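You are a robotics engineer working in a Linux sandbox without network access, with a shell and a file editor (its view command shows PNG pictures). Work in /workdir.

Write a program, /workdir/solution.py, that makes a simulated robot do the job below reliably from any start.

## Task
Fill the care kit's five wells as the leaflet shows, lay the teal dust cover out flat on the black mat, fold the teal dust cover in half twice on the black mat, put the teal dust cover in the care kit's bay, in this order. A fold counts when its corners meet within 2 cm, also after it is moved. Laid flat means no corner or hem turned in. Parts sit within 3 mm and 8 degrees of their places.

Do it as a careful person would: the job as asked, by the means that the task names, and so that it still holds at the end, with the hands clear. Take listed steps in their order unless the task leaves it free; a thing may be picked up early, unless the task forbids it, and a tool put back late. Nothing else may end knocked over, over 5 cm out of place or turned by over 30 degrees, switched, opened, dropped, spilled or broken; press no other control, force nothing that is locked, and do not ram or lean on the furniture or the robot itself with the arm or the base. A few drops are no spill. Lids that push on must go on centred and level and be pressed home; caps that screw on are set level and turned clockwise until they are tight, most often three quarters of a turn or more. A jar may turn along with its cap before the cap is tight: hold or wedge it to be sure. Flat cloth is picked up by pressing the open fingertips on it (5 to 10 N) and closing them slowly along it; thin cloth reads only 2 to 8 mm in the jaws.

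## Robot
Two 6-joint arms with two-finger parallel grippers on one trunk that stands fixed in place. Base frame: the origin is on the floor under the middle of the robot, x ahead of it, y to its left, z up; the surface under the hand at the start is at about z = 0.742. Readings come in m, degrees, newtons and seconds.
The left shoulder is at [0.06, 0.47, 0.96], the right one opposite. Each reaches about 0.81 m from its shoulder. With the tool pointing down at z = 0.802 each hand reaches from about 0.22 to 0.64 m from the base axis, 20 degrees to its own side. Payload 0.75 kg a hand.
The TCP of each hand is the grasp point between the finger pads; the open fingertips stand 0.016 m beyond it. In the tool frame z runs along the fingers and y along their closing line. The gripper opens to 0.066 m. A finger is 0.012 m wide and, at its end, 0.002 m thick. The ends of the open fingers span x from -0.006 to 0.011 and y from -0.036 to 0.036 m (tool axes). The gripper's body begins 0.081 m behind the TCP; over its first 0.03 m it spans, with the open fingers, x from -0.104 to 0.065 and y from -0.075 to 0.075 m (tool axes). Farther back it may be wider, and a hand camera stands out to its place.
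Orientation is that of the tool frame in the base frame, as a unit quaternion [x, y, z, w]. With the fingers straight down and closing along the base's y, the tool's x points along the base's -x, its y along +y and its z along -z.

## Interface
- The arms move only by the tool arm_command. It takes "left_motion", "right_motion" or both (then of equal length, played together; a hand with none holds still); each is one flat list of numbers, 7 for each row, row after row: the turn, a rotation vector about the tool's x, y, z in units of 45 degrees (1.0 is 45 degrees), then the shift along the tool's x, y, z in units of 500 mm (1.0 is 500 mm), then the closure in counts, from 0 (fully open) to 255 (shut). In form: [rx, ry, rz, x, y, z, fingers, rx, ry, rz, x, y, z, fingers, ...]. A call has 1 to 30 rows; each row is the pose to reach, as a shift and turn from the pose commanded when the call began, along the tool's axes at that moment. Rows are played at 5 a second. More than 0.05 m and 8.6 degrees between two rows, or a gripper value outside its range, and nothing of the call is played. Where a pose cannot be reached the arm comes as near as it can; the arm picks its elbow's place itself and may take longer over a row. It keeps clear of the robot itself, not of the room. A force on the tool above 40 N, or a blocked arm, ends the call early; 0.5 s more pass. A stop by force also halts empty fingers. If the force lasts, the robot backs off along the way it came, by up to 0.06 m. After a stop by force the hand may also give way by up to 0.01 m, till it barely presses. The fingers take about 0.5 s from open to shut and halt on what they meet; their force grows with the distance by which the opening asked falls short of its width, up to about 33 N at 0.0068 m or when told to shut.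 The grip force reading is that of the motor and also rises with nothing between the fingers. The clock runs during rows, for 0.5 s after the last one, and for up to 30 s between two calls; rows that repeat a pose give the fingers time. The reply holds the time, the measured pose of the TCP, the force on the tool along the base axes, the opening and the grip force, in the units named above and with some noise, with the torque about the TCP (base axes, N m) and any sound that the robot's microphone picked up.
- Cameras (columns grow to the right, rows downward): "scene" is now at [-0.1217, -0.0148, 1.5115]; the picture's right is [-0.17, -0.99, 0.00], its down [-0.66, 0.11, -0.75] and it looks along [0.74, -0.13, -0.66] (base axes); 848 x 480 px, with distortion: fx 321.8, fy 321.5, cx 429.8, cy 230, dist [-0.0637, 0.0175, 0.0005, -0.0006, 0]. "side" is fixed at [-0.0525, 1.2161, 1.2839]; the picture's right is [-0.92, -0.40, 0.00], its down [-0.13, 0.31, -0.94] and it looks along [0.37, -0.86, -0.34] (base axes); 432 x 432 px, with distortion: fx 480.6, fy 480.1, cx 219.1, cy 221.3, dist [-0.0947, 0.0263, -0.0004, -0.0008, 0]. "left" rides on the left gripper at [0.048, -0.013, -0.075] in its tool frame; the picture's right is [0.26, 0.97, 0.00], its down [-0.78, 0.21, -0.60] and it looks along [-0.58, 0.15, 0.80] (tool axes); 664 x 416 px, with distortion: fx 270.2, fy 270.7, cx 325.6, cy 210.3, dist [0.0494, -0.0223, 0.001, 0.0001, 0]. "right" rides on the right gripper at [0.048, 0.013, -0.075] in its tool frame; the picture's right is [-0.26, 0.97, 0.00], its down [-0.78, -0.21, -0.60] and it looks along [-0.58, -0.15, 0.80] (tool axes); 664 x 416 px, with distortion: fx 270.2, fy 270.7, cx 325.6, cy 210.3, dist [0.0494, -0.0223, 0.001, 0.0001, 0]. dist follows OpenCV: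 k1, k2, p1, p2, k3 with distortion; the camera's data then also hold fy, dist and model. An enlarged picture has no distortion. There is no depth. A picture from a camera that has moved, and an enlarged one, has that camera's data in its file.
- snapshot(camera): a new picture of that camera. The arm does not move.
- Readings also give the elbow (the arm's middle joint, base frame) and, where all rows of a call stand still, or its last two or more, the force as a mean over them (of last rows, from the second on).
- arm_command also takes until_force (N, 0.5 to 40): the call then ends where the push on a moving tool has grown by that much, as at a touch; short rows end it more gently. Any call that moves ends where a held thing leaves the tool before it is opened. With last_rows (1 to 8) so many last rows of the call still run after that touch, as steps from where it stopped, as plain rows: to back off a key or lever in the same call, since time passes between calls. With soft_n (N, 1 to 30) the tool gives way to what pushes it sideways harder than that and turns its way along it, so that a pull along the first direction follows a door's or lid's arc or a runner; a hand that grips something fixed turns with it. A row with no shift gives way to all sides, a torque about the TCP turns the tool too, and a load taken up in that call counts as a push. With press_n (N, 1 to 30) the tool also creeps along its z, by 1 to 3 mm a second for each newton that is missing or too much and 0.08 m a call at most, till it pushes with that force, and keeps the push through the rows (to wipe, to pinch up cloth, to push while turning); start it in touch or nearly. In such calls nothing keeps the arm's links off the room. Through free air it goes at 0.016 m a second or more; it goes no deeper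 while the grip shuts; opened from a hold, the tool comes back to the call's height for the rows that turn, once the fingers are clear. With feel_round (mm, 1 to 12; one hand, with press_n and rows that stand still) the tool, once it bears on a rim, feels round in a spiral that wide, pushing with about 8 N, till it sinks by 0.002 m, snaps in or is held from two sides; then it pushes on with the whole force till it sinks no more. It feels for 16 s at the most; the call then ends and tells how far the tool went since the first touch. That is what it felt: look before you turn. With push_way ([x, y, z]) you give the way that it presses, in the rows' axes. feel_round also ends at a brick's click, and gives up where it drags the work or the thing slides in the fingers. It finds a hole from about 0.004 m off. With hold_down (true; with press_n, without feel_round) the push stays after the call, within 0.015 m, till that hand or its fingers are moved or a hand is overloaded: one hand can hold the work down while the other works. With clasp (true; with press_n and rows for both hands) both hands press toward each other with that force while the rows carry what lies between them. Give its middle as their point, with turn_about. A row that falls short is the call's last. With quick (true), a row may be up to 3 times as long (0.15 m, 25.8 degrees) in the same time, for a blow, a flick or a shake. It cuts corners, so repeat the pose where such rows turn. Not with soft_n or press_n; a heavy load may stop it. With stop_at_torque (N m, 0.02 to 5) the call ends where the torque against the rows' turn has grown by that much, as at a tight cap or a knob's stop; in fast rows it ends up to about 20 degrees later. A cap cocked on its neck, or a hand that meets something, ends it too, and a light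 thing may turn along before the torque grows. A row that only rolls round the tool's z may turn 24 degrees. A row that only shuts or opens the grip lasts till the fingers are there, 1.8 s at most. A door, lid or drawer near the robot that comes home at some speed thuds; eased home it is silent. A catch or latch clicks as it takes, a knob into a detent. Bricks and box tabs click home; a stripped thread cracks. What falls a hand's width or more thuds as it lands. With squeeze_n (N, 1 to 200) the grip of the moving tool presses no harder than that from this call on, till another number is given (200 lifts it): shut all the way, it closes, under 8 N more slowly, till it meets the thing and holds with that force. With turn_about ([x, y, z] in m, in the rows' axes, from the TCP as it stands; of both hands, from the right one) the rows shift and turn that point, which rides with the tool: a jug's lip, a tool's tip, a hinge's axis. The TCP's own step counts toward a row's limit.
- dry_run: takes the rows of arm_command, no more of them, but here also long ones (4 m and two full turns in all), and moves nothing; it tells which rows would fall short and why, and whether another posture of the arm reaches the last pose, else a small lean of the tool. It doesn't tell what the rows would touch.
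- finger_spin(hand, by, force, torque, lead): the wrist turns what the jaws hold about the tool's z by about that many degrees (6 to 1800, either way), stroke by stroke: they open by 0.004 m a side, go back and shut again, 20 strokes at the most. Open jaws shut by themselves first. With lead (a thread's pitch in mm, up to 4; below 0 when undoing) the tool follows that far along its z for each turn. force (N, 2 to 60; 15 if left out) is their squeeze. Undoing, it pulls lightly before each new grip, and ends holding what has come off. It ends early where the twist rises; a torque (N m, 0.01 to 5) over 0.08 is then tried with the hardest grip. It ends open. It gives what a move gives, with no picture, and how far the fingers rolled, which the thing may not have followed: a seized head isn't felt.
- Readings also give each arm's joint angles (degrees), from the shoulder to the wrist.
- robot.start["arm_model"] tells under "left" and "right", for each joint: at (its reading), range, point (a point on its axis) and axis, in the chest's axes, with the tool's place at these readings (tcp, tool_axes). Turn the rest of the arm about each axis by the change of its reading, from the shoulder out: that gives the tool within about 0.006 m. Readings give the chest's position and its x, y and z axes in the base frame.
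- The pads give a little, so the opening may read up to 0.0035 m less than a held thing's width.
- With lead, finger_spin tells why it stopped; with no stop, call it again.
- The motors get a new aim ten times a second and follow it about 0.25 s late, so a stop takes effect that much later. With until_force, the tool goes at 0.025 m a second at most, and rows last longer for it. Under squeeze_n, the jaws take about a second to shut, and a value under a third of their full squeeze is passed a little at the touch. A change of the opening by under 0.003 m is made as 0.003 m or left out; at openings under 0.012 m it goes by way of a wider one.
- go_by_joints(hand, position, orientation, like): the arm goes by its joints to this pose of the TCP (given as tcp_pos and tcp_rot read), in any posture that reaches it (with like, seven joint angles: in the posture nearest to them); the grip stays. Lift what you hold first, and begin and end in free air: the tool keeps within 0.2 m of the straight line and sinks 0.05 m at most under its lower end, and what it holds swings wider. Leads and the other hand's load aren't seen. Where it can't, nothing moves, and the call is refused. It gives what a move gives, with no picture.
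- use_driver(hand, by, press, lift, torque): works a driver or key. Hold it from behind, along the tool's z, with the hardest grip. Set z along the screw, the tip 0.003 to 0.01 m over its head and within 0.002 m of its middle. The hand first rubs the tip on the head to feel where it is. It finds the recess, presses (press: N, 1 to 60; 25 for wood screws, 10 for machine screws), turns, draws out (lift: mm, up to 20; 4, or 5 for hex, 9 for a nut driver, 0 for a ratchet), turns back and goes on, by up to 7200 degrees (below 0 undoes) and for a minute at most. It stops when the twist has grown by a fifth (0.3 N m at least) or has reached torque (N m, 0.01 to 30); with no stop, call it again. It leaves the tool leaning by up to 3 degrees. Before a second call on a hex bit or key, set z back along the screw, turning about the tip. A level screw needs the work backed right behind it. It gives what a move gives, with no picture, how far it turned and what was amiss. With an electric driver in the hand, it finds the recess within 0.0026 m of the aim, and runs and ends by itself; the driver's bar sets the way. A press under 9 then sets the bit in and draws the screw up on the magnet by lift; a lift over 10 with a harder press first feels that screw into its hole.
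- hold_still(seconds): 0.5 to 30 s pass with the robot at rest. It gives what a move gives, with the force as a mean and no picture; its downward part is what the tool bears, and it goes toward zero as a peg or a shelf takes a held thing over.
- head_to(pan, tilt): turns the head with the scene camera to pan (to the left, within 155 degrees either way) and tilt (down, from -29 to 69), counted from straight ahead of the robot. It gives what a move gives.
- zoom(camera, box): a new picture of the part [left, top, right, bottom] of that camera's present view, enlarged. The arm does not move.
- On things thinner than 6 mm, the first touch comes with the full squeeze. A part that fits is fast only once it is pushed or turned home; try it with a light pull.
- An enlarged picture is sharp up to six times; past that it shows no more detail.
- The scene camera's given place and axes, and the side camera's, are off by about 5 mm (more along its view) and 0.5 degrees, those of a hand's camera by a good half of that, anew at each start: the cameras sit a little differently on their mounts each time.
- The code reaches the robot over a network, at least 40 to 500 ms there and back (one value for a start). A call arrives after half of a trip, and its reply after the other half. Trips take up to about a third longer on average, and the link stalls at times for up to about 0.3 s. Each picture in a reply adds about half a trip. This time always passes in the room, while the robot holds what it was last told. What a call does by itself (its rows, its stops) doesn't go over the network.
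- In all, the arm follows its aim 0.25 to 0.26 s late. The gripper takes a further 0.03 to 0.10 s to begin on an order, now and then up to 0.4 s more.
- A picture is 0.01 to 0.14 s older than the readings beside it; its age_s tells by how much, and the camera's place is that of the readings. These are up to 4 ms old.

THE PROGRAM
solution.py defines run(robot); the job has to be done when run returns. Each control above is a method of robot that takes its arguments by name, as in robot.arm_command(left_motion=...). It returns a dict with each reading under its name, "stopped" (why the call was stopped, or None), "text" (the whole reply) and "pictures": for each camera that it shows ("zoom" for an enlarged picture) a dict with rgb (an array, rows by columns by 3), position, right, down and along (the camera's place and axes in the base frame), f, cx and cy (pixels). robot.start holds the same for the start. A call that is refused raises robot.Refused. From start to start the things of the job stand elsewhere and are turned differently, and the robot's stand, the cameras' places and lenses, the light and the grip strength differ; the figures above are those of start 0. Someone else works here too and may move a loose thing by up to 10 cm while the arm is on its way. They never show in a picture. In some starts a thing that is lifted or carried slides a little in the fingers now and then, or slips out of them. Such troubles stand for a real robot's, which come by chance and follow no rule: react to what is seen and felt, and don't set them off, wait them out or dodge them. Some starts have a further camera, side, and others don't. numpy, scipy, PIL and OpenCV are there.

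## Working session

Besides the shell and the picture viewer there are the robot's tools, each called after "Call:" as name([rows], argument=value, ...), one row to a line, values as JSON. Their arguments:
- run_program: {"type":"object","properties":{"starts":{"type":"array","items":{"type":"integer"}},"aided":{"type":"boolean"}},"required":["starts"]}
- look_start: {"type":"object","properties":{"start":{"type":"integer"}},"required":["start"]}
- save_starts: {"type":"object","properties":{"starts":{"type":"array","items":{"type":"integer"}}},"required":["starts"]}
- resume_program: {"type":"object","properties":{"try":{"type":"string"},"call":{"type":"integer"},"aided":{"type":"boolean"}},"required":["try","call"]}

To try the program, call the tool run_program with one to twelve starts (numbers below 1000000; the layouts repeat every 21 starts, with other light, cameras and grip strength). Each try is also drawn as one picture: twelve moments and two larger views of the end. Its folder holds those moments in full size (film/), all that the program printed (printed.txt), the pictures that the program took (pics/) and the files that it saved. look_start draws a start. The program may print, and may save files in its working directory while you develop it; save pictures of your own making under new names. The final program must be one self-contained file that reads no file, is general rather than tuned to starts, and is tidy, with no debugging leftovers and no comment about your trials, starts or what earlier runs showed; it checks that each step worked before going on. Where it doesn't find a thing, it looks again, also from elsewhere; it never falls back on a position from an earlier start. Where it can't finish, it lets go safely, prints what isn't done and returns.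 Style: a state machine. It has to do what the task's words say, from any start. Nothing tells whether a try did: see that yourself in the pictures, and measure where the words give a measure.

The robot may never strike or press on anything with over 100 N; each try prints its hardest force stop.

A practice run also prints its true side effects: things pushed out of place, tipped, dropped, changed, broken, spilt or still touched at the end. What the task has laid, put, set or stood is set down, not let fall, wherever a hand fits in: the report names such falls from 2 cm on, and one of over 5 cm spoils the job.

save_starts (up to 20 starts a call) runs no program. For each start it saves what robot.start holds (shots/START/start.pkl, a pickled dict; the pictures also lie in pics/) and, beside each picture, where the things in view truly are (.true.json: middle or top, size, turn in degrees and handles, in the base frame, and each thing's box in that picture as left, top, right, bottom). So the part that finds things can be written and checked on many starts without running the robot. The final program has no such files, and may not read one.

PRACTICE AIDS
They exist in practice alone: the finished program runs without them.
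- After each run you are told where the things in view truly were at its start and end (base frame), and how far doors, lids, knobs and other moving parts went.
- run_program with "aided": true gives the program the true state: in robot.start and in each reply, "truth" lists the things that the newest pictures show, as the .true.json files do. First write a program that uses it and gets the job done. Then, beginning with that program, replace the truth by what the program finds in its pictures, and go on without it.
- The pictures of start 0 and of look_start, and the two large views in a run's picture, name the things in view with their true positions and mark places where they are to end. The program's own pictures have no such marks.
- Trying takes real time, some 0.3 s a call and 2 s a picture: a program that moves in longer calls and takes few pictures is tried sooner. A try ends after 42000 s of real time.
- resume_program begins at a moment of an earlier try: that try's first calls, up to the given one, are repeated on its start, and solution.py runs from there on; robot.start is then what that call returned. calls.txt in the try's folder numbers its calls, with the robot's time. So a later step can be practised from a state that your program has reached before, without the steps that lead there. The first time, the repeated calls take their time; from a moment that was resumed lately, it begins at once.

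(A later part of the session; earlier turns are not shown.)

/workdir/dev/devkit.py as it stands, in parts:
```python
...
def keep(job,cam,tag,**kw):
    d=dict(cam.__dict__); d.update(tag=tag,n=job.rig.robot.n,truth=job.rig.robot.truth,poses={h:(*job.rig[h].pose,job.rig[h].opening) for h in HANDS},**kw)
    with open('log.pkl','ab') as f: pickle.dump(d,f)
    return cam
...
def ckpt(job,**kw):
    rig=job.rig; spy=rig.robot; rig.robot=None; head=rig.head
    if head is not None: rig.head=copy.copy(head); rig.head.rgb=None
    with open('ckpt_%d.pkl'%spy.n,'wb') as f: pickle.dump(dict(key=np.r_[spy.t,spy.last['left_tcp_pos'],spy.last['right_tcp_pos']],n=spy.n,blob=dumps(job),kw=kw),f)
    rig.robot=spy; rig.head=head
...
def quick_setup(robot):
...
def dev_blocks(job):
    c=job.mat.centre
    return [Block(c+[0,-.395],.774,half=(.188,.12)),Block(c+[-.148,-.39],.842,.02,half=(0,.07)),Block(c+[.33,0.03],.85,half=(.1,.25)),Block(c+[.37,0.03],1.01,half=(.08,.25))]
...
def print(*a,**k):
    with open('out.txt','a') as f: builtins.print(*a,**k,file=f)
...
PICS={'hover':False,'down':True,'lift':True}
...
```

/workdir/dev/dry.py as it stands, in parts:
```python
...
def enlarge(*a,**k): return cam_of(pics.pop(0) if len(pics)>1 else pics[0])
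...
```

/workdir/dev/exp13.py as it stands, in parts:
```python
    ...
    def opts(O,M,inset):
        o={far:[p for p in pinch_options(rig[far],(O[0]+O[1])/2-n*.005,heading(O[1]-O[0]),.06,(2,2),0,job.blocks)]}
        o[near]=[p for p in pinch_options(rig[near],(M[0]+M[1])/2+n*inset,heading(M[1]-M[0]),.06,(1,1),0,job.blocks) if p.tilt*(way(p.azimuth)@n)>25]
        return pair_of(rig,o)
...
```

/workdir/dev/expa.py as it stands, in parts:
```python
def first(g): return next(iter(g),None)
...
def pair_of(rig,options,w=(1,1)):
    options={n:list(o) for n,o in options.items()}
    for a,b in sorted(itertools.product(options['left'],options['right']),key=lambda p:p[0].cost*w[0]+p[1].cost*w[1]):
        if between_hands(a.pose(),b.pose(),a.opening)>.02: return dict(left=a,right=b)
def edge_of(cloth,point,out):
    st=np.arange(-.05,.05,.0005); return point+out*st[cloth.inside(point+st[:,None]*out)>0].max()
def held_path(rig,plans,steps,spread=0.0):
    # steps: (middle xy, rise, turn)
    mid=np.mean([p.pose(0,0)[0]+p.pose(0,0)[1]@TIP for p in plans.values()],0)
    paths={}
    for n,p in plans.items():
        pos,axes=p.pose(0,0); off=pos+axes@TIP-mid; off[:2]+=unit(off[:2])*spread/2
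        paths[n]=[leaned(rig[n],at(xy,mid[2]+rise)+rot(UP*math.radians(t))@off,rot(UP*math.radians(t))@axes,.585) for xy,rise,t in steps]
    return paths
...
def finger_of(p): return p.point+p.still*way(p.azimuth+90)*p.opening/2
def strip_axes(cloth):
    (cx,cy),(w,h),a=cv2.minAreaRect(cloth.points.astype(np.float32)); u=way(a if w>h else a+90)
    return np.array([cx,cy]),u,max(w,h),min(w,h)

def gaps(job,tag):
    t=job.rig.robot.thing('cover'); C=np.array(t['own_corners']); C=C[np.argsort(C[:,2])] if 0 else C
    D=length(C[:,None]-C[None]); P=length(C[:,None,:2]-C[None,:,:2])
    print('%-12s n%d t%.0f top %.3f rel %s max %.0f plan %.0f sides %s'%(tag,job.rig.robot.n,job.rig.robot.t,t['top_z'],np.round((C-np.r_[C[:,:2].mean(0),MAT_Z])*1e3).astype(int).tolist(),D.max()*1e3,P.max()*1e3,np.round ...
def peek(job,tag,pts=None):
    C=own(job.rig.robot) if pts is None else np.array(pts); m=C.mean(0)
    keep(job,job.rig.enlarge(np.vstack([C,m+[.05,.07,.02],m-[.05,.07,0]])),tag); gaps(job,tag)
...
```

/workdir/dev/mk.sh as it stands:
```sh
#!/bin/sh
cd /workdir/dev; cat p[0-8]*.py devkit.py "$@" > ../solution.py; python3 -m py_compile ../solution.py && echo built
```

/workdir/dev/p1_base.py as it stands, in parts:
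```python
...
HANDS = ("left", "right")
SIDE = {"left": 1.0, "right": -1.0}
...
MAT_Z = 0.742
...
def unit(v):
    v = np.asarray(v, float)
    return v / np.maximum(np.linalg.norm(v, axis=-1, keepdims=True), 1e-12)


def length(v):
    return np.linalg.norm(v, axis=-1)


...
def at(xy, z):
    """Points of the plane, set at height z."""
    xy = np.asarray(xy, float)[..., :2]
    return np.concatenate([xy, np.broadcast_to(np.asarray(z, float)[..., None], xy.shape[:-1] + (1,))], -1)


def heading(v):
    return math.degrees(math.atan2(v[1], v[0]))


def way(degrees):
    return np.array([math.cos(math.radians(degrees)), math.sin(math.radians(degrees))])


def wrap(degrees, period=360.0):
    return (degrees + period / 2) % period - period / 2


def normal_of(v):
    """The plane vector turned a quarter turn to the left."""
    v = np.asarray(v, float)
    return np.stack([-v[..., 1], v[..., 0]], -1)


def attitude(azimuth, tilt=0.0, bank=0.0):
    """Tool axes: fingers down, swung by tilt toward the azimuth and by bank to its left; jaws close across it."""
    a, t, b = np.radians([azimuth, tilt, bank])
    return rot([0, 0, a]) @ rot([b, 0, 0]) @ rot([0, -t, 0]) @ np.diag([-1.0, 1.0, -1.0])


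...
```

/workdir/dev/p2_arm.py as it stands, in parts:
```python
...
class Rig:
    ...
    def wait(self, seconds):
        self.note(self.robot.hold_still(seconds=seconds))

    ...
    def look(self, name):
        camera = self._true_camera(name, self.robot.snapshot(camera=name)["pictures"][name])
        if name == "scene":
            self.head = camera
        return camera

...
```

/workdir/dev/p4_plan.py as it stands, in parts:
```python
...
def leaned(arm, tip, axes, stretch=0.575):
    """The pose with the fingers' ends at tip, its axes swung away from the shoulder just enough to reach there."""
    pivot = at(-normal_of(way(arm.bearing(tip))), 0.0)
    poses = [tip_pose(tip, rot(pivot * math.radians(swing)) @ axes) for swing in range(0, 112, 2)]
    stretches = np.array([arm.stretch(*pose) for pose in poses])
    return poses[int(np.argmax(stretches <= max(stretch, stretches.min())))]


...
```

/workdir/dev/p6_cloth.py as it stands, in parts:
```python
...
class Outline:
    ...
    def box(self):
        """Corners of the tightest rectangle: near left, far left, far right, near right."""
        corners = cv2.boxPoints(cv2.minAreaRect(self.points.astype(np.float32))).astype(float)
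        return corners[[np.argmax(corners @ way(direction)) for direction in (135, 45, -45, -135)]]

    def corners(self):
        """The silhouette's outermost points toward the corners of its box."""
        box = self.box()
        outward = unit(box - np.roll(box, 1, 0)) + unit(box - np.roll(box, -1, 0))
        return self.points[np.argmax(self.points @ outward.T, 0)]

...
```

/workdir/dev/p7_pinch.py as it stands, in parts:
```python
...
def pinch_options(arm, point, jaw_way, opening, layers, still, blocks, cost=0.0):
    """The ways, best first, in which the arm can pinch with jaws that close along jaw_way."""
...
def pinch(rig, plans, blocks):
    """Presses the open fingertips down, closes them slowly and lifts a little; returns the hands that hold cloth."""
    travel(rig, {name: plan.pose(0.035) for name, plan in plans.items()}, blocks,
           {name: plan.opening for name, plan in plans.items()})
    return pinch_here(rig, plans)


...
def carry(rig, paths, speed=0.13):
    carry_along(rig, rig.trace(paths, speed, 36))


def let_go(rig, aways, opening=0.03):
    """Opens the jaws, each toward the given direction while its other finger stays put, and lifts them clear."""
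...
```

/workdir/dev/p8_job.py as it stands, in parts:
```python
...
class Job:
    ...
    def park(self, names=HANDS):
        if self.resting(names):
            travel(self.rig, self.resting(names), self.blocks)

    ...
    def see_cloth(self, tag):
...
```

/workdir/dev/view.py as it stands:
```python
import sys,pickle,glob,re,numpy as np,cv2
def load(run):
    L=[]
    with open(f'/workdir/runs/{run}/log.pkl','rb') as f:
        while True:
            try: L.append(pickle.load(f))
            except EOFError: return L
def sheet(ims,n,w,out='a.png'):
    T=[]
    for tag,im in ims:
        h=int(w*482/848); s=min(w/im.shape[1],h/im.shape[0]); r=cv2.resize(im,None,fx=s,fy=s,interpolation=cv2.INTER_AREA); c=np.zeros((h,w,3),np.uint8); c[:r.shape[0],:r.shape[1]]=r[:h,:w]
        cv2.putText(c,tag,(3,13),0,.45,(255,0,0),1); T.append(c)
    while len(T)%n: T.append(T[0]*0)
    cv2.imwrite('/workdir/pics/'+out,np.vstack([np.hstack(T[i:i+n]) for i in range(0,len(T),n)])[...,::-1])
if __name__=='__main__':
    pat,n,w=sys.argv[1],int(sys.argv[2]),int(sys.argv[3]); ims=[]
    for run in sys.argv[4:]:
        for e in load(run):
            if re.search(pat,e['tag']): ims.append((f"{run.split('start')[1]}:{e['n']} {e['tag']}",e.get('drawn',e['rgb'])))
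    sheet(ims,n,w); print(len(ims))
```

View /workdir/pics/a.png

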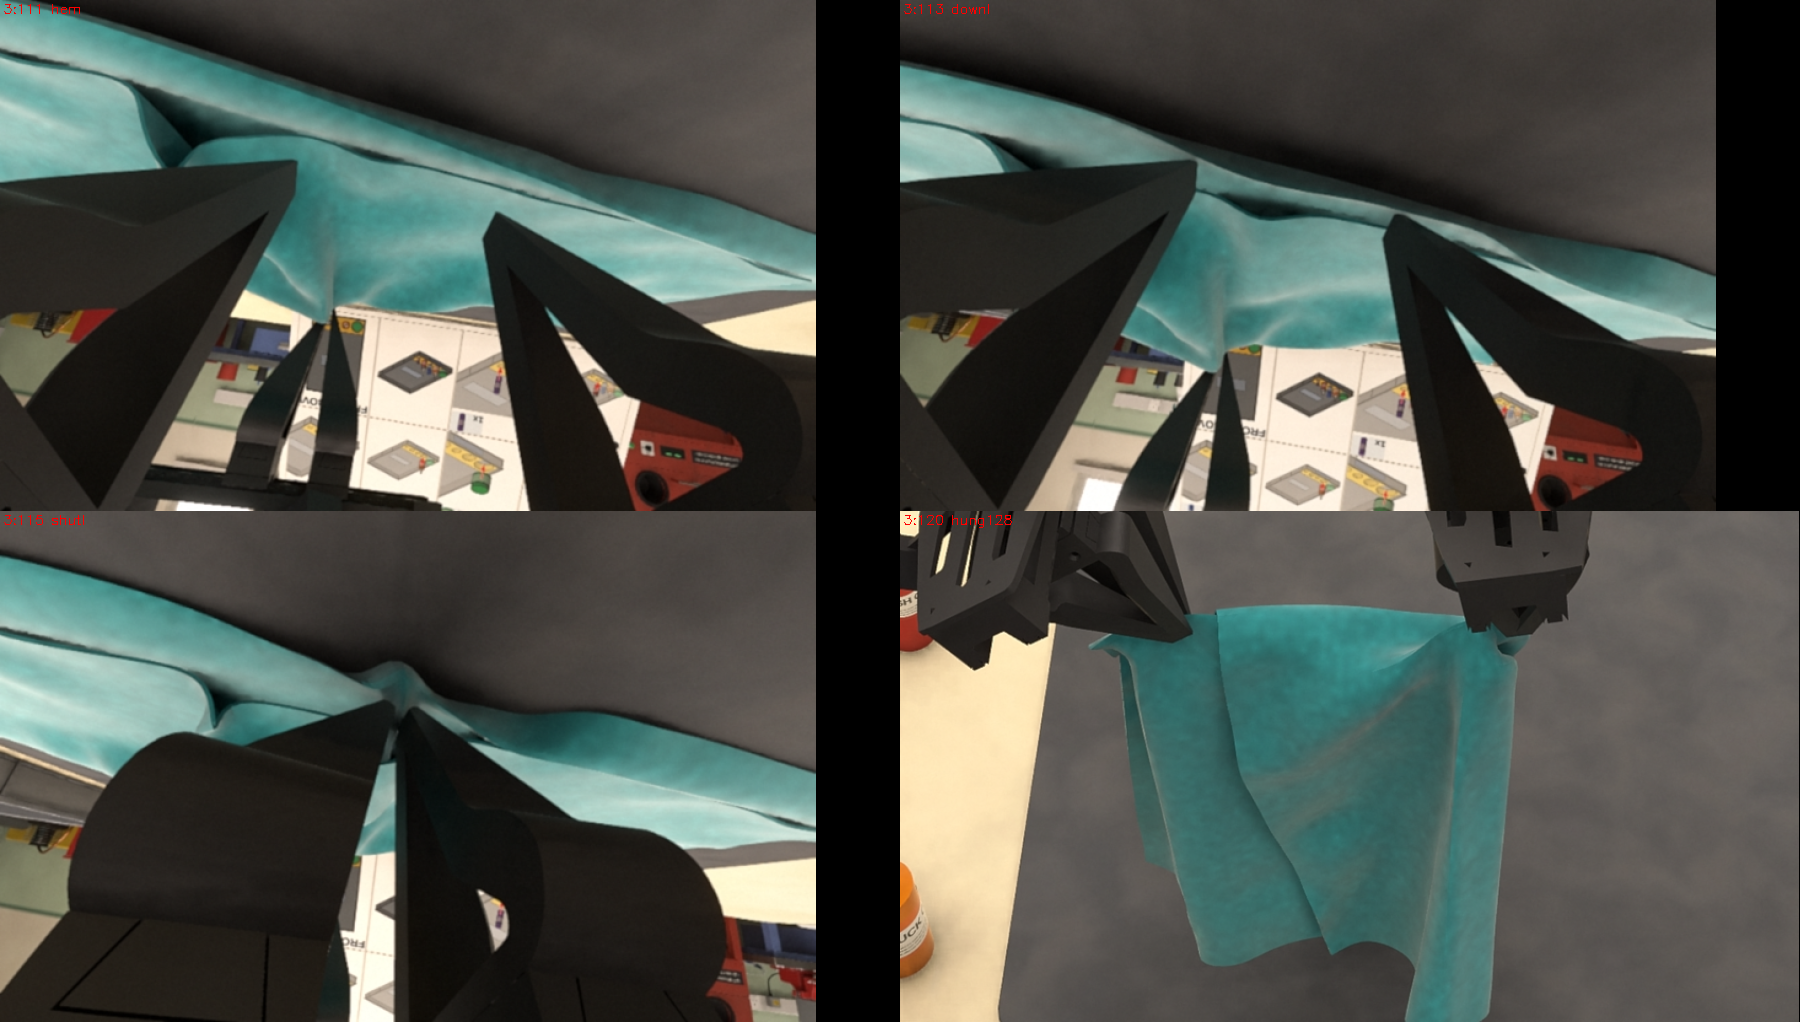

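```bash
cd /workdir/dev
cat > exp21.py <<'E'
def wide(job,tag):
    c=job.mat.centre; cam=keep(job,job.rig.enlarge(at([c+[-.2,-.24],c+[-.2,.24],c+[.14,.24],c+[.14,-.24]],MAT_Z)),tag); gaps(job,tag); return cam
def hung(job,tag):
    m=(job.rig['left'].tip+job.rig['right'].tip)/2; keep(job,job.rig.enlarge(np.array([m+[0,.16,.05],m+[0,-.16,.05],m+[-.02,0,-.2]])),tag); gaps(job,tag)
def curtain(job,plans,end,turn,top,low=.007,spread=.003):
    rig=job.rig; n=way(0); mid=(finger_of(plans['left'])+finger_of(plans['right']))/2
    carry(rig,held_path(rig,plans,[(mid-n*.02*(plans['left'].still!=0),.1,0),(end-n*(top+.012),top+.045,turn)],spread),.1)
    rig.wait(.7); hung(job,'hung')
    carry(rig,held_path(rig,plans,[(end-n*b,z,turn) for b,z in ((top+.007,top+.01),(.026,low+.028),(.007,low+.006),(0,low))],spread),.08)
    let_go(rig,{h:n for h in HANDS},.05); job.park()
def crease1(job):
    rig=job.rig; cloth=job.see_cloth('flat'); nl,fl,fr,nr=cloth.corners(); box=cloth.box(); c=job.mat.centre
    across=unit(box[1]-box[0]); along=unit(box[0]-box[3]); opts={}
    for name,near,far in (('left',nl,fl),('right',nr,fr)):
        out=SIDE[name]*along; edge=edge_of(cloth,(near+far)/2-.002*across,out)
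        opts[name]=pinch_options(rig[name],edge-out*.014,heading(across),.06,(1,1),0,job.blocks)
    plans=pair_of(rig,opts)
    held=pinch(rig,plans,job.blocks); print('held',held,[rig[h].opening for h in HANDS])
    if len(held)<2: return False
    curtain(job,plans,np.array([c[0]-.035,np.clip(np.sign(c[1])*.11,c[1]-.015,c[1]+.015)]),-heading(across),.125); wide(job,'fold1'); return True
def closed_edge(cloth,z=.754):
    pass
def turn_over(job,W=.05):
    rig=job.rig; cloth=job.see_cloth('strip'); c=job.mat.centre; name='left' if c[1]>0 else 'right'; arm=rig[name]; s=SIDE[name]
    mid,u,L,B=strip_axes(cloth); n=normal_of(u); n=n*np.sign(n[0]); u=normal_of(n)*s
    E=[edge_of(cloth,mid+sg*u*(L/2-.01)+n*(B/2-.03),sg*u) for sg in (1,-1)]
    O=[edge_of(cloth,e-sg*u*.03+n*.02,n)-n*.007 for e,sg in zip(E,(1,-1))]; u=unit(O[0]-O[1]); n=-normal_of(u)*s; C=(O[0]+O[1])/2; R=length(O[0]-C); print('strip',E,O,R)
    plan=first(p for p in pinch_options(arm,O[0]-n*(W/2-.009),heading(n),W,(2,0),-1,job.blocks) if wrap(p.azimuth)*s<0)
    if not pinch(rig,{name:plan},job.blocks): return False
    print('held',arm.opening); wide(job,'lift'); ins=W-.009; az=plan.azimuth
    def P(t,r,e,extra=0): 
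        t_=math.radians(t); e=math.radians(e); tip=at(C+u*r*math.cos(t_)-n*(r*math.sin(t_)*math.cos(e)+ins*abs(math.cos(t_))**2-extra),MAT_Z+.012+r*math.sin(t_)*math.sin(e))
        return leaned(arm,tip,attitude(az+s*min(t,170)),.585)
    r=R-.012
    carry(rig,{name:[P(30,r,70),P(60,r,60),P(90,r,52)]},.1); wide(job,'over')
    carry(rig,{name:[P(120,r,45),P(150,r,45),P(170,r+.003,50),P(179,R-.008,80,.003)]},.08); wide(job,'down'); keep(job,rig.look(name),'downh')
    let_go(rig,{name:n},.045); job.park(); peek(job,'rough'); wide(job,'rough'); return True
def rehang(job,W=.06):
    rig=job.rig; cloth=job.see_cloth('rough'); c=job.mat.centre; P=cloth.points
    far=P[P[:,0]>P[:,0].max()-.035]; lo,hi=far[:,1].min(),far[:,1].max(); O={h:edge_of(cloth,np.array([far[:,0].max()-.02,y]),way(0)) for h,y in (('left',hi-.03),('right',lo+.03))}
    n=-normal_of(unit(O['left']-O['right'])); print('closed',O,n)
    plans=pair_of(rig,{h:pinch_options(rig[h],O[h]-n*(.008+W/2-.009),heading(n),W,(4,0),-1,job.blocks) for h in HANDS})
    held=pinch(rig,plans,job.blocks); print('held',held,[rig[h].opening for h in HANDS]); wide(job,'lift')
    if len(held)<2: return False
    curtain(job,plans,np.array([c[0]-.02,np.clip(0,c[1]-.12,c[1]+.12)]),-heading(n),.11,.01,.002); wide(job,'fold2'); peek(job,'fold2c'); return True
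STEPS=(('fold_once',crease1,'turn_over'),('turn_over',turn_over,'rehang'),)
def run(robot):
    global JOB
    spy,job,rig=quick_setup(robot); JOB=job; PICS.clear(); PICS['lift']=True; job.blocks=dev_blocks(job); job.bay=job.mat.centre+[.035,-.395]; rig.look('scene'); st=job.kw['state']
    try:
        for a,f,b in STEPS:
            if st==a and f(job): st=b; ckpt(job,state=st); print('== CKPT',st,spy.n)
    except Exception:
        import traceback; print(traceback.format_exc())
E
./mk.sh expa.py exp21.py; cat dry.py; sed -n '/def park/,/^    def [a-z_]*(self.*:$/p' p8_job.py | head -30
```

```text
built
# dry.py RUN CALL [logrun tag]: plays solution.py's run() on a kinematic stand-in from a checkpoint; pictures come from a log
import sys,pickle,numpy as np,builtins,os,re
os.makedirs('/tmp/dry',exist_ok=True); os.chdir('/tmp/dry')
G={'__name__':'sol'}; exec(compile(open('/workdir/solution.py').read(),'solution.py','exec'),G); globals().update({k:v for k,v in G.items() if k not in('print',) and not k.startswith('__')})
src=open('/workdir/dev/mock.py').read(); exec(src[src.index('class Mock'):src.index('def top_camera')])
run_,call=sys.argv[1:3]; d=pickle.load(open(f'/workdir/runs/{run_}/ckpt_{call}.pkl','rb')); job=G['loads'](d['blob']); job.kw=d['kw']
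m=Mock(int(run_.split('start')[1])%21); m.held=float(os.environ.get('HELD',.0035)); job.rig.robot=m; m.truth=None; m.last={h+'_torque':[0,0,0] for h in HANDS}
for h in HANDS: m.A[h]=job.rig[h]; m.q[h]=job.rig[h].q.copy(); m.aim[h]=job.rig[h].aim.copy()
sys.path.insert(0,'/workdir/dev'); import view
pics=[e for a in sys.argv[3:] for e in view.load(a.split(':')[0]) if re.search(a.split(':')[1],e['tag'])]
def cam_of(e):
    c=G['Camera'].__new__(G['Camera']); c.__dict__.update(e); return c
def enlarge(*a,**k): return cam_of(pics.pop(0) if len(pics)>1 else pics[0])
job.rig.enlarge=enlarge; job.rig.look=lambda n:cam_of(pics[0])
G['quick_setup']=lambda r:(m,job,job.rig); G['print']=builtins.print; G['keep']=lambda j,c,*a,**k:c; G['corners_txt']=lambda s:''; G['ckpt']=lambda *a,**k:None; G['status']=lambda *a,**k:None; G['variant']=lambda t:int(os.environ.get('VAR',0))
G['gaps']=G['peek']=G['shot']=lambda *a,**k:None
G['run'](m)
g=min([hand_gap(job.rig[h].true_chain(r[h])[:2],.03,job.blocks) for r in m.trace[::2] for h in HANDS]+[1]); b=min([between_hands(*[job.rig[h].true_chain(r[h])[:2] for h in HANDS]) for r in m.trace[::2]]+[1])
print('sim t %.0f calls %d gap %.0f between %.0f minq5 %.2f'%(m.t,m.n,g*1e3,b*1e3,min(abs(r[h][4]) for r in m.trace for h in HANDS)))
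print({h:np.degrees(m.q[h]).round() for h in HANDS},{h:m.A[h].pose for h in HANDS})
    def park(self, names=HANDS):
        if self.resting(names):
            travel(self.rig, self.resting(names), self.blocks)

    # ------------------------------------------------------------ filling the wells

    def on_table(self, point):
```

Call:
resume_program(try="012_start3", call=82, aided=true)

```text
start 3: the program ran to its end; ended at 257 s after 41 calls; force stops 0; side effects: none; picture: runs/036_start3/film.png
truly, at the start (base frame, m): small grease tub middle [0.44, 0.466, 0.764], turned 74.0 degrees; oil dropper bottle middle [0.327, 0.223, 0.789], turned 61.0 degrees; spare tap tube middle [0.359, 0.294, 0.784], turned -77.0 degrees; push grease gun middle [0.532, 0.251, 0.789], turned 36.0 degrees; fuse vial middle [0.407, 0.275, 0.768], turned -98.0 degrees; teal dust cover middle [0.46, -0.152, 0.767], its own corners [[0.502, -0.112, 0.743], [0.579, -0.156, 0.743], [0.43, -0.1, 0.767], [0.304, -0.143, 0.743]], 20% lying open; black mat top [0.48, -0.08, 0.742], turned -90.0 degrees; care kit's bay top [0.515, -0.475, 0.744], turned -90.0 degrees
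truly, at the end (base frame, m): small grease tub middle [0.44, 0.466, 0.764], turned 74.0 degrees; oil dropper bottle middle [0.327, 0.223, 0.789], turned 61.0 degrees; spare tap tube middle [0.359, 0.294, 0.784], turned -77.0 degrees; push grease gun middle [0.532, 0.251, 0.789], turned 36.0 degrees; fuse vial middle [0.407, 0.275, 0.768], turned -98.0 degrees; teal dust cover middle [0.374, 0.01, 0.749], its own corners [[0.305, 0.12, 0.743], [0.315, 0.126, 0.755], [0.299, 0.114, 0.749], [0.396, -0.032, 0.747]], 25% lying open; black mat top [0.48, -0.08, 0.742], turned -90.0 degrees; care kit's bay top [0.515, -0.475, 0.744], turned -90.0 degrees; care kit case middle [0.482, -0.475, 0.757], turned -90.0 degrees
```

```bash
cd /workdir; d=$(ls -d runs/*|tail -1); echo $d; grep -v "off \[" $d/out.txt; cd dev; python3 view.py '.*' 4 490 $(basename $d)
```

```text
runs/036_start3
resumed from (np.float64(0.0027000000000002044), '/workdir/runs/012_start3/ckpt_82.pkl')
SEE flat 84 open 0.97 top 0.758 [[0.596, 0.156, 0.743], [0.296, 0.138, 0.754], [0.334, -0.293, 0.748], [0.636, -0.273, 0.758]] sides [0.301 0.433 0.303 0.431] diag [0.52  0.533] area 0.1341
  PINCH left cost 0.30 [0.4465 0.1332] w 0.060 az -85 tilt 0 (1, 1) 0
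  PINCH right cost 0.75 [ 0.4875 -0.2675] w 0.060 az 95 tilt 0 (1, 1) 0
   [stopped] 87 stopped in row 8 (right hand): the held thing left the tool; the commanded pose is now the measured one
held ['left', 'right'] [0.0101, 0.0025]
hung         n95 t204 top 0.926 rel [[-4, 214, 28], [-13, 220, 44], [-7, -215, 26], [23, -218, 34]] max 440 plan 439 sides [ 19 435  31 433]
fold1        n104 t221 top 0.764 rel [[-10, 212, 2], [1, 218, 19], [-10, -216, 19], [20, -213, 1]] max 434 plan 434 sides [ 21 434  35 426]
== CKPT turn_over 104
SEE strip 105 open 0.48 top 0.764 [[0.306, 0.121, 0.744], [0.317, 0.127, 0.761], [0.306, -0.307, 0.761], [0.336, -0.304, 0.743]] sides [0.021 0.434 0.035 0.426] diag [0.428 0.432] area 0.0624
strip [array([ 0.4315, -0.3149]), array([0.4292, 0.1222])] [array([ 0.4539, -0.2847]), array([0.4514, 0.0923])] 0.1885389732596267
  PINCH right cost 0.65 [ 0.4379 -0.2848] w 0.050 az 90 tilt 0 (0, 2) 1
held 0.0108
lift         n113 t238 top 0.793 rel [[-9, 211, 1], [3, 217, 18], [-15, -214, 17], [22, -213, 1]] max 431 plan 431 sides [ 22 431  40 425]
over         n115 t242 top 0.907 rel [[-16, 140, 1], [-4, 146, 18], [-20, -123, 35], [39, -163, 41]] max 313 plan 312 sides [ 22 270  72 311]
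down         n117 t246 top 0.783 rel [[-25, 38, 1], [-14, 44, 14], [-28, 33, 6], [66, -114, 6]] max 177 plan 177 sides [ 18  20 174 177]
rough        n122 t256 top 0.776 rel [[-24, 38, 1], [-14, 44, 13], [-30, 32, 7], [67, -114, 5]] max 178 plan 178 sides [ 17  21 175 177]
rough        n123 t256 top 0.776 rel [[-24, 38, 1], [-14, 44, 13], [-30, 32, 7], [67, -114, 5]] max 178 plan 178 sides [ 17  21 175 177]
== CKPT rehang 123
13
```

View /workdir/pics/a.png

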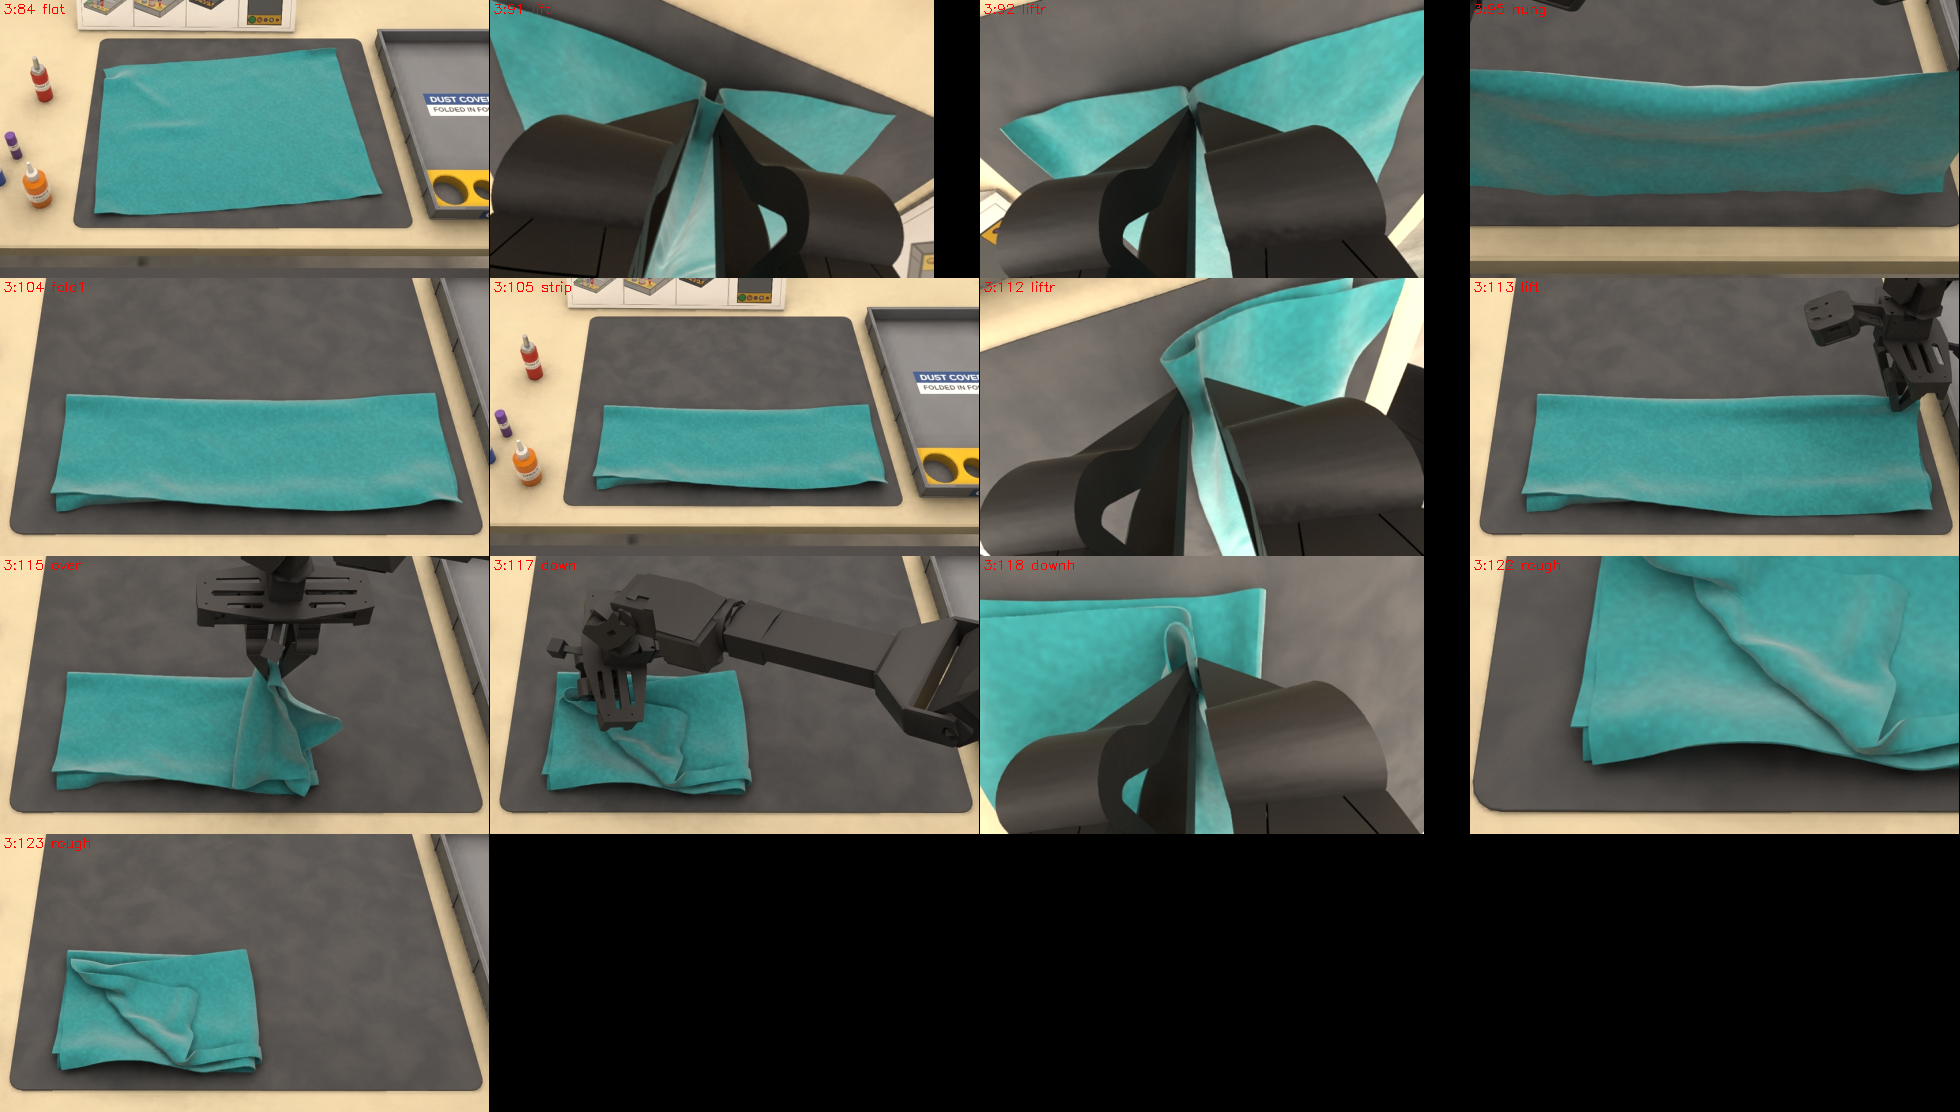

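```bash
cd /workdir/dev; sed -i "s/^STEPS=.*/STEPS=(('fold_once',crease1,'turn_over'),('turn_over',turn_over,'rehang'),('rehang',rehang,'stow'))/; s/O\[h\]-n\*(.008+W\/2-.009)/O[h]-n*(.010+W\/2-.006)/" exp21.py; ./mk.sh expa.py exp21.py
```

```text
built
```

Call:
resume_program(try="036_start3", call=123, aided=true)

```text
start 3: the program ran to its end; ended at 293 s after 19 calls; force stops 0; side effects: none; picture: runs/037_start3/film.png
truly, at the start (base frame, m): small grease tub middle [0.44, 0.466, 0.764], turned 74.0 degrees; oil dropper bottle middle [0.327, 0.223, 0.789], turned 61.0 degrees; spare tap tube middle [0.359, 0.294, 0.784], turned -77.0 degrees; push grease gun middle [0.532, 0.251, 0.789], turned 36.0 degrees; fuse vial middle [0.407, 0.275, 0.768], turned -98.0 degrees; teal dust cover middle [0.46, -0.152, 0.767], its own corners [[0.502, -0.112, 0.743], [0.579, -0.156, 0.743], [0.43, -0.1, 0.767], [0.304, -0.143, 0.743]], 20% lying open; black mat top [0.48, -0.08, 0.742], turned -90.0 degrees; care kit's bay top [0.515, -0.475, 0.744], turned -90.0 degrees
truly, at the end (base frame, m): small grease tub middle [0.44, 0.466, 0.764], turned 74.0 degrees; oil dropper bottle middle [0.327, 0.223, 0.789], turned 61.0 degrees; spare tap tube middle [0.359, 0.294, 0.784], turned -77.0 degrees; push grease gun middle [0.532, 0.251, 0.789], turned 36.0 degrees; fuse vial middle [0.407, 0.275, 0.768], turned -98.0 degrees; teal dust cover middle [0.419, 0.0, 0.75], its own corners [[0.344, 0.102, 0.744], [0.371, 0.116, 0.752], [0.356, 0.108, 0.76], [0.357, 0.089, 0.785]], 23% lying open; black mat top [0.48, -0.08, 0.742], turned -90.0 degrees; care kit's bay top [0.515, -0.475, 0.744], turned -90.0 degrees; care kit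 case middle [0.482, -0.475, 0.757], turned -90.0 degrees
```

```bash
cd /workdir; d=$(ls -d runs/*|tail -1); echo $d; grep -v "off \[" $d/out.txt; cd dev; python3 view.py '.*' 3 640 $(basename $d)
```

```text
runs/037_start3
resumed from (np.float64(0.004599999999999813), '/workdir/runs/036_start3/ckpt_123.pkl')
SEE rough 125 open 0.25 top 0.776 [[0.305, 0.12, 0.743], [0.315, 0.126, 0.755], [0.299, 0.114, 0.749], [0.396, -0.032, 0.747]] sides [0.017 0.021 0.175 0.177] diag [0.01  0.178] area 0.033
closed {'left': array([0.4586, 0.0925]), 'right': array([ 0.4591, -0.0651])} [1.     0.0032]
  PINCH left cost 0.94 [0.4246 0.0924] w 0.060 az -90 tilt 20 (4, 0) -1
  PINCH right cost 0.92 [ 0.4251 -0.0652] w 0.060 az 90 tilt 20 (0, 4) 1
held ['left', 'right'] [0.0048, 0.0057]
lift         n133 t276 top 0.825 rel [[-33, 36, 1], [-7, 46, 9], [-28, 35, 11], [66, -116, 37]] max 185 plan 181 sides [ 29  24 180 185]
hung         n136 t280 top 0.944 rel [[14, 22, 31], [-1, 34, 71], [-2, 30, 56], [-12, -86, 89]] max 124 plan 121 sides [ 44  16 120 124]
fold2        n141 t292 top 0.785 rel [[-13, -2, 2], [14, 12, 10], [-1, 4, 18], [0, -15, 43]] max 45 plan 30 sides [31 19 31 45]
fold2c       n142 t292 top 0.785 rel [[-13, -2, 2], [14, 12, 10], [-1, 4, 18], [0, -15, 43]] max 45 plan 30 sides [31 19 31 45]
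== CKPT stow 142
7
```

View /workdir/pics/a.png

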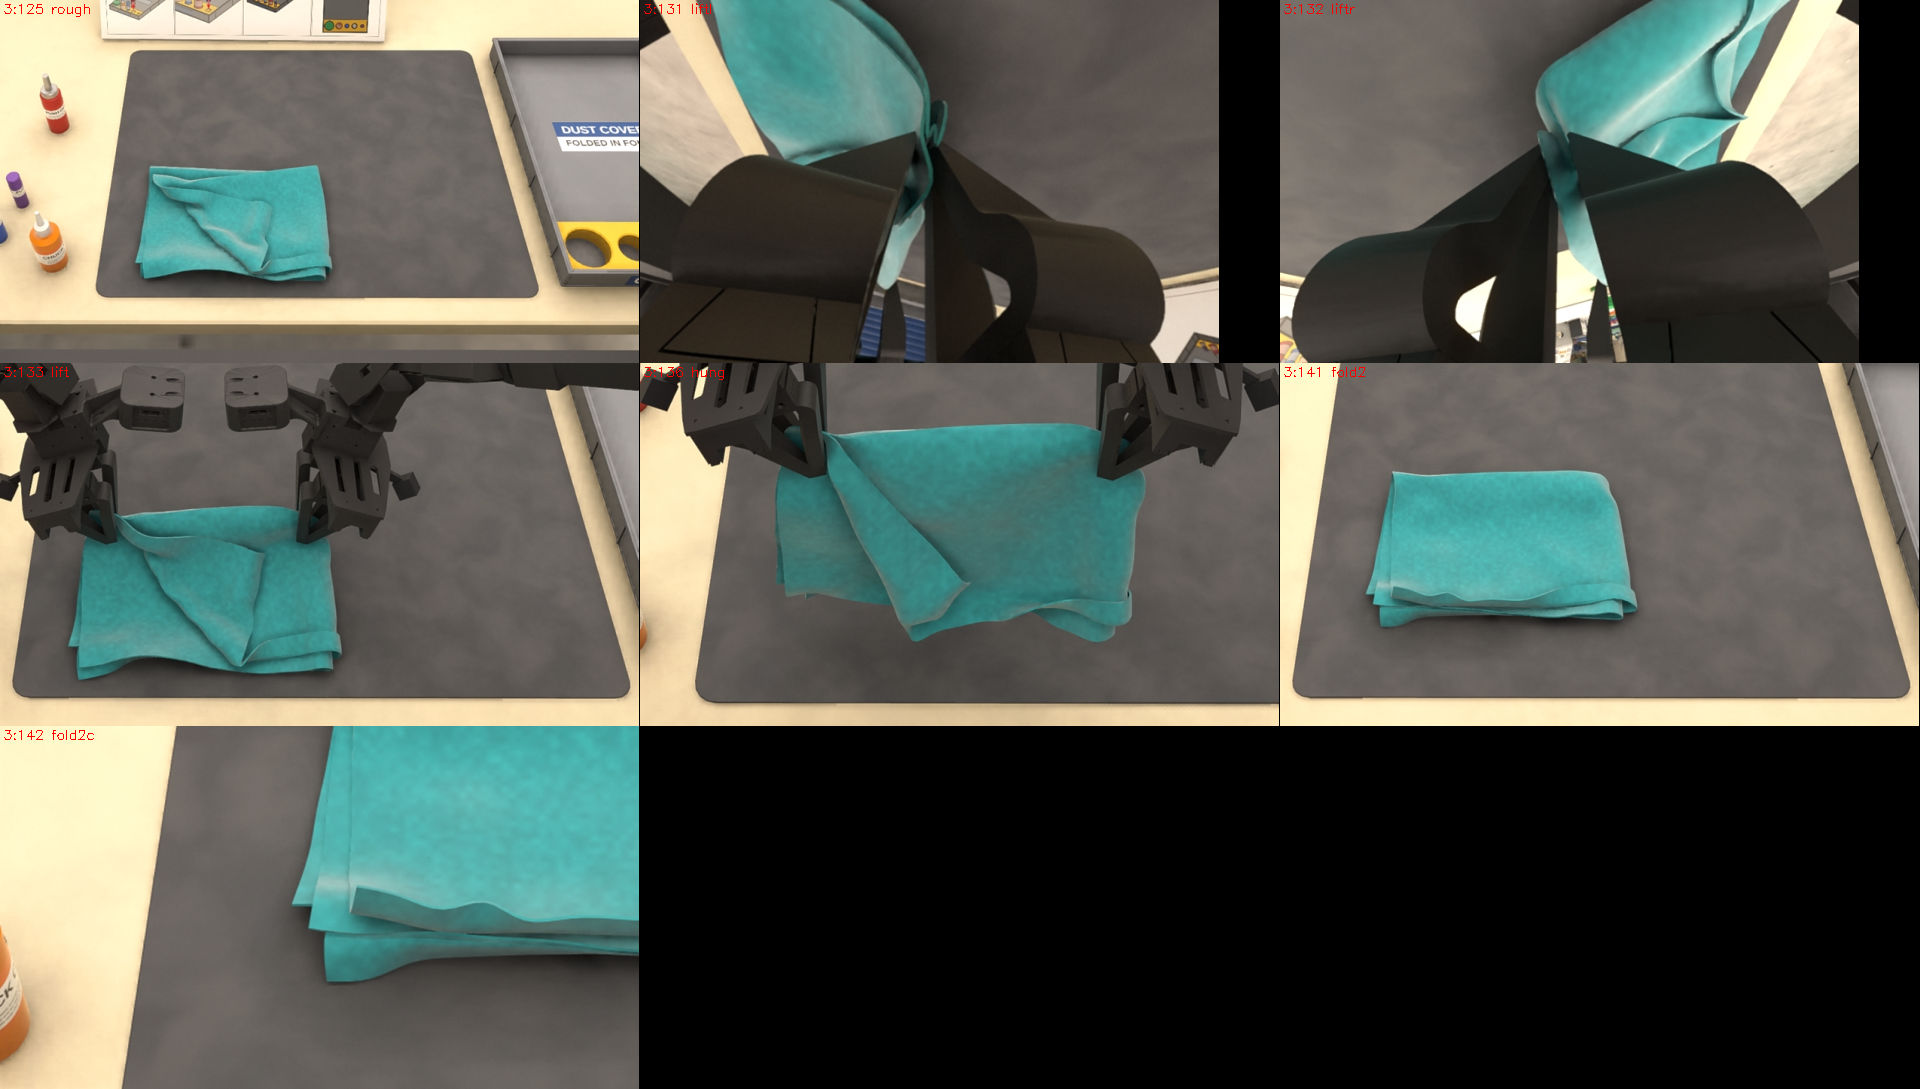

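```bash
cd /workdir/dev
cat > exp22.py <<'E'
def wide(job,tag):
    c=job.mat.centre; cam=keep(job,job.rig.enlarge(at([c+[-.2,-.24],c+[-.2,.24],c+[.1,.24],c+[.1,-.24]],MAT_Z)),tag); gaps(job,tag); return cam
def hung(job,tag):
    m=(job.rig['left'].tip+job.rig['right'].tip)/2; keep(job,job.rig.enlarge(np.array([m+[0,.23,.02],m+[0,-.23,.02],m+[-.02,0,-.2]])),tag); gaps(job,tag)
def curtain(job,plans,end,turn,top,low=.007,spread=.003,n=way(180)):
    rig=job.rig; mid=(finger_of(plans['left'])+finger_of(plans['right']))/2; run=top+.085
    carry(rig,held_path(rig,plans,[(mid-n*.03*(plans['left'].still!=0),.1,0),(end-n*run,top+.04,turn)],spread),.1)
    rig.wait(.6); hung(job,'hung')
    carry(rig,held_path(rig,plans,[(end-n*b,z,turn) for b,z in ((run,top+.016),(run-.02,top-.005),(run-.07,top-.014),(.078,top*.64),(.026,low+.028),(.007,low+.006),(0,low))],spread),.08)
    let_go(rig,{h:n for h in HANDS},.05); job.park()
def crease1(job):
    rig=job.rig; cloth=job.see_cloth('flat'); nl,fl,fr,nr=cloth.corners(); box=cloth.box(); c=job.mat.centre
    across=unit(box[1]-box[0]); along=unit(box[0]-box[3]); opts={}
    for name,near,far in (('left',nl,fl),('right',nr,fr)):
        out=SIDE[name]*along; ends=[edge_of(cloth,p-out*.06,sg*across) for p,sg in ((near,-1),(far,1))]; m=(near+far)/2; m=m+across*((np.mean(ends,0)-m)@across)
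        edge=edge_of(cloth,m,out); print('mid',(near+far)/2,m,length(ends[0]-ends[1]))
        opts[name]=pinch_options(rig[name],edge-out*.014,heading(across),.065,(1,1),0,job.blocks)
    plans=pair_of(rig,opts)
    held=pinch(rig,plans,job.blocks); print('held',held,[rig[h].opening for h in HANDS])
    if len(held)<2: return False
    curtain(job,plans,np.array([c[0]-.135,np.clip(np.sign(c[1])*.11,c[1]-.015,c[1]+.015)]),-heading(across),.123); wide(job,'fold1'); return True
def turn_over(job,W=.05):
    rig=job.rig; cloth=job.see_cloth('strip'); c=job.mat.centre; name='left' if c[1]>0 else 'right'; arm=rig[name]; s=SIDE[name]
    mid,u,L,B=strip_axes(cloth); n=normal_of(u); n=-n*np.sign(n[0]); u=-normal_of(n)*s
    E=[edge_of(cloth,mid+sg*u*(L/2-.01)+n*(B/2-.03),sg*u) for sg in (1,-1)]
    O=[edge_of(cloth,e-sg*u*.03+n*.02,n)+n*.003 for e,sg in zip(E,(1,-1))]; u=unit(O[0]-O[1]); n=normal_of(u)*s; C=(O[0]+O[1])/2; R=length(O[0]-C); print('strip',E,O,R)
    plan=first(p for p in pinch_options(arm,O[0]-n*(W/2-.011),heading(n),W,(2,0),-1,job.blocks) if wrap(p.azimuth)*s>0)
    if not pinch(rig,{name:plan},job.blocks): return False
    print('held',arm.opening); gaps(job,'lift'); ins=W-.011; az=plan.azimuth
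    def P(t,r,e,extra=0): 
        t_=math.radians(t); e=math.radians(e); tip=at(C+u*r*math.cos(t_)-n*(r*math.sin(t_)*math.cos(e)+ins*abs(math.cos(t_))**2-extra),MAT_Z+.012+r*math.sin(t_)*math.sin(e))
        return leaned(arm,tip,attitude(az-s*min(t,175)),.585)
    r=R-.012
    carry(rig,{name:[P(30,r,70),P(60,r,60),P(90,r,52)]},.1); wide(job,'over')
    carry(rig,{name:[P(120,r,45)]},.08); wide(job,'over2')
    carry(rig,{name:[P(150,r,45),P(170,r+.003,50),P(179,R-.006,80,.005)]},.08); gaps(job,'down'); keep(job,rig.look(name),'downh')
    let_go(rig,{name:n},.045); job.park(); peek(job,'rough'); wide(job,'rough'); return True
def rehang(job,W=.05):
    rig=job.rig; cloth=job.see_cloth('rough'); c=job.mat.centre; P=cloth.points
    far=P[P[:,0]<P[:,0].min()+.035]; lo,hi=far[:,1].min(),far[:,1].max(); O={h:edge_of(cloth,np.array([far[:,0].min()+.02,y]),way(180)) for h,y in (('left',hi-.03),('right',lo+.03))}
    n=normal_of(unit(O['left']-O['right'])); print('closed',O,n)
    plans=pair_of(rig,{h:pinch_options(rig[h],O[h]-n*(W/2-.012),heading(n),W,(4,0),-1,job.blocks) for h in HANDS})
    held=pinch(rig,plans,job.blocks); print('held',held,[rig[h].opening for h in HANDS]); wide(job,'lift')
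    if len(held)<2: return False
    curtain(job,plans,np.array([c[0]-.115,np.clip(0,c[1]-.12,c[1]+.12)]),180-heading(n) if heading(n)>0 else -180-heading(n),.115,.01,.002); wide(job,'fold2'); peek(job,'fold2c'); return True
STEPS=(('fold_once',crease1,'turn_over'),('turn_over',turn_over,'rehang'),('rehang',rehang,'stow'))
def run(robot):
    global JOB
    spy,job,rig=quick_setup(robot); JOB=job; PICS.clear(); PICS['lift']=True; job.blocks=dev_blocks(job); job.bay=job.mat.centre+[.035,-.395]; rig.look('scene'); st=job.kw['state']
    try:
        for a,f,b in STEPS:
            if st==a and f(job): st=b; ckpt(job,state=st); print('== CKPT',st,spy.n)
    except Exception:
        import traceback; print(traceback.format_exc())
E
./mk.sh expa.py exp22.py; python3 dry.py 012_start3 82 036_start3:^flat 036_start3:^strip 036_start3:^strip 2>&1 | tail -20
```

```text
built
  PINCH right cost 0.76 [ 0.488  -0.2675] w 0.065 az 95 tilt 0 (1, 1) 0
held ['left', 'right'] [0.0035, 0.0035]
== CKPT turn_over 11
SEE strip 11  area 0.0624
strip [array([ 0.3347, -0.3134]), array([0.3323, 0.1282])] [array([ 0.314 , -0.2835]), array([0.3055, 0.0981])] 0.19081648663465958
  PINCH right cost 2.55 [ 0.328  -0.2832] w 0.050 az -89 tilt 10 (0, 2) 1
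held 0.0035
== CKPT rehang 22
SEE rough 22  area 0.0624
closed {'left': array([0.3085, 0.0982]), 'right': array([ 0.3165, -0.2832])} [-0.9998 -0.021 ]
  PINCH left cost 0.18 [0.3215 0.0985] w 0.050 az -89 tilt 0 (0, 4) 1
  PINCH right cost 0.50 [ 0.3295 -0.2829] w 0.050 az -269 tilt 0 (4, 0) -1
held ['left', 'right'] [0.0035, 0.0035]
== CKPT stow 33
sim t 96 calls 33 gap 16 between 100 minq5 0.40
{'left': array([-27., -16., 107.,  -5.,  89.,   2.]), 'right': array([-30., -16., 107.,  -1.,  88.,   1.])} {'left': (array([0.302 , 0.6098, 1.0594]), array([[-0.866 , -0.5   , -0.0017],
       [-0.5   ,  0.866 , -0.0009],
       [ 0.0019,  0.    , -1.    ]])), 'right': (array([ 0.3024, -0.6099,  1.0601]), array([[-0.866 ,  0.5   ,  0.0004],
       [ 0.5   ,  0.866 , -0.0002],
       [-0.0005, -0.    , -1.    ]]))}
```

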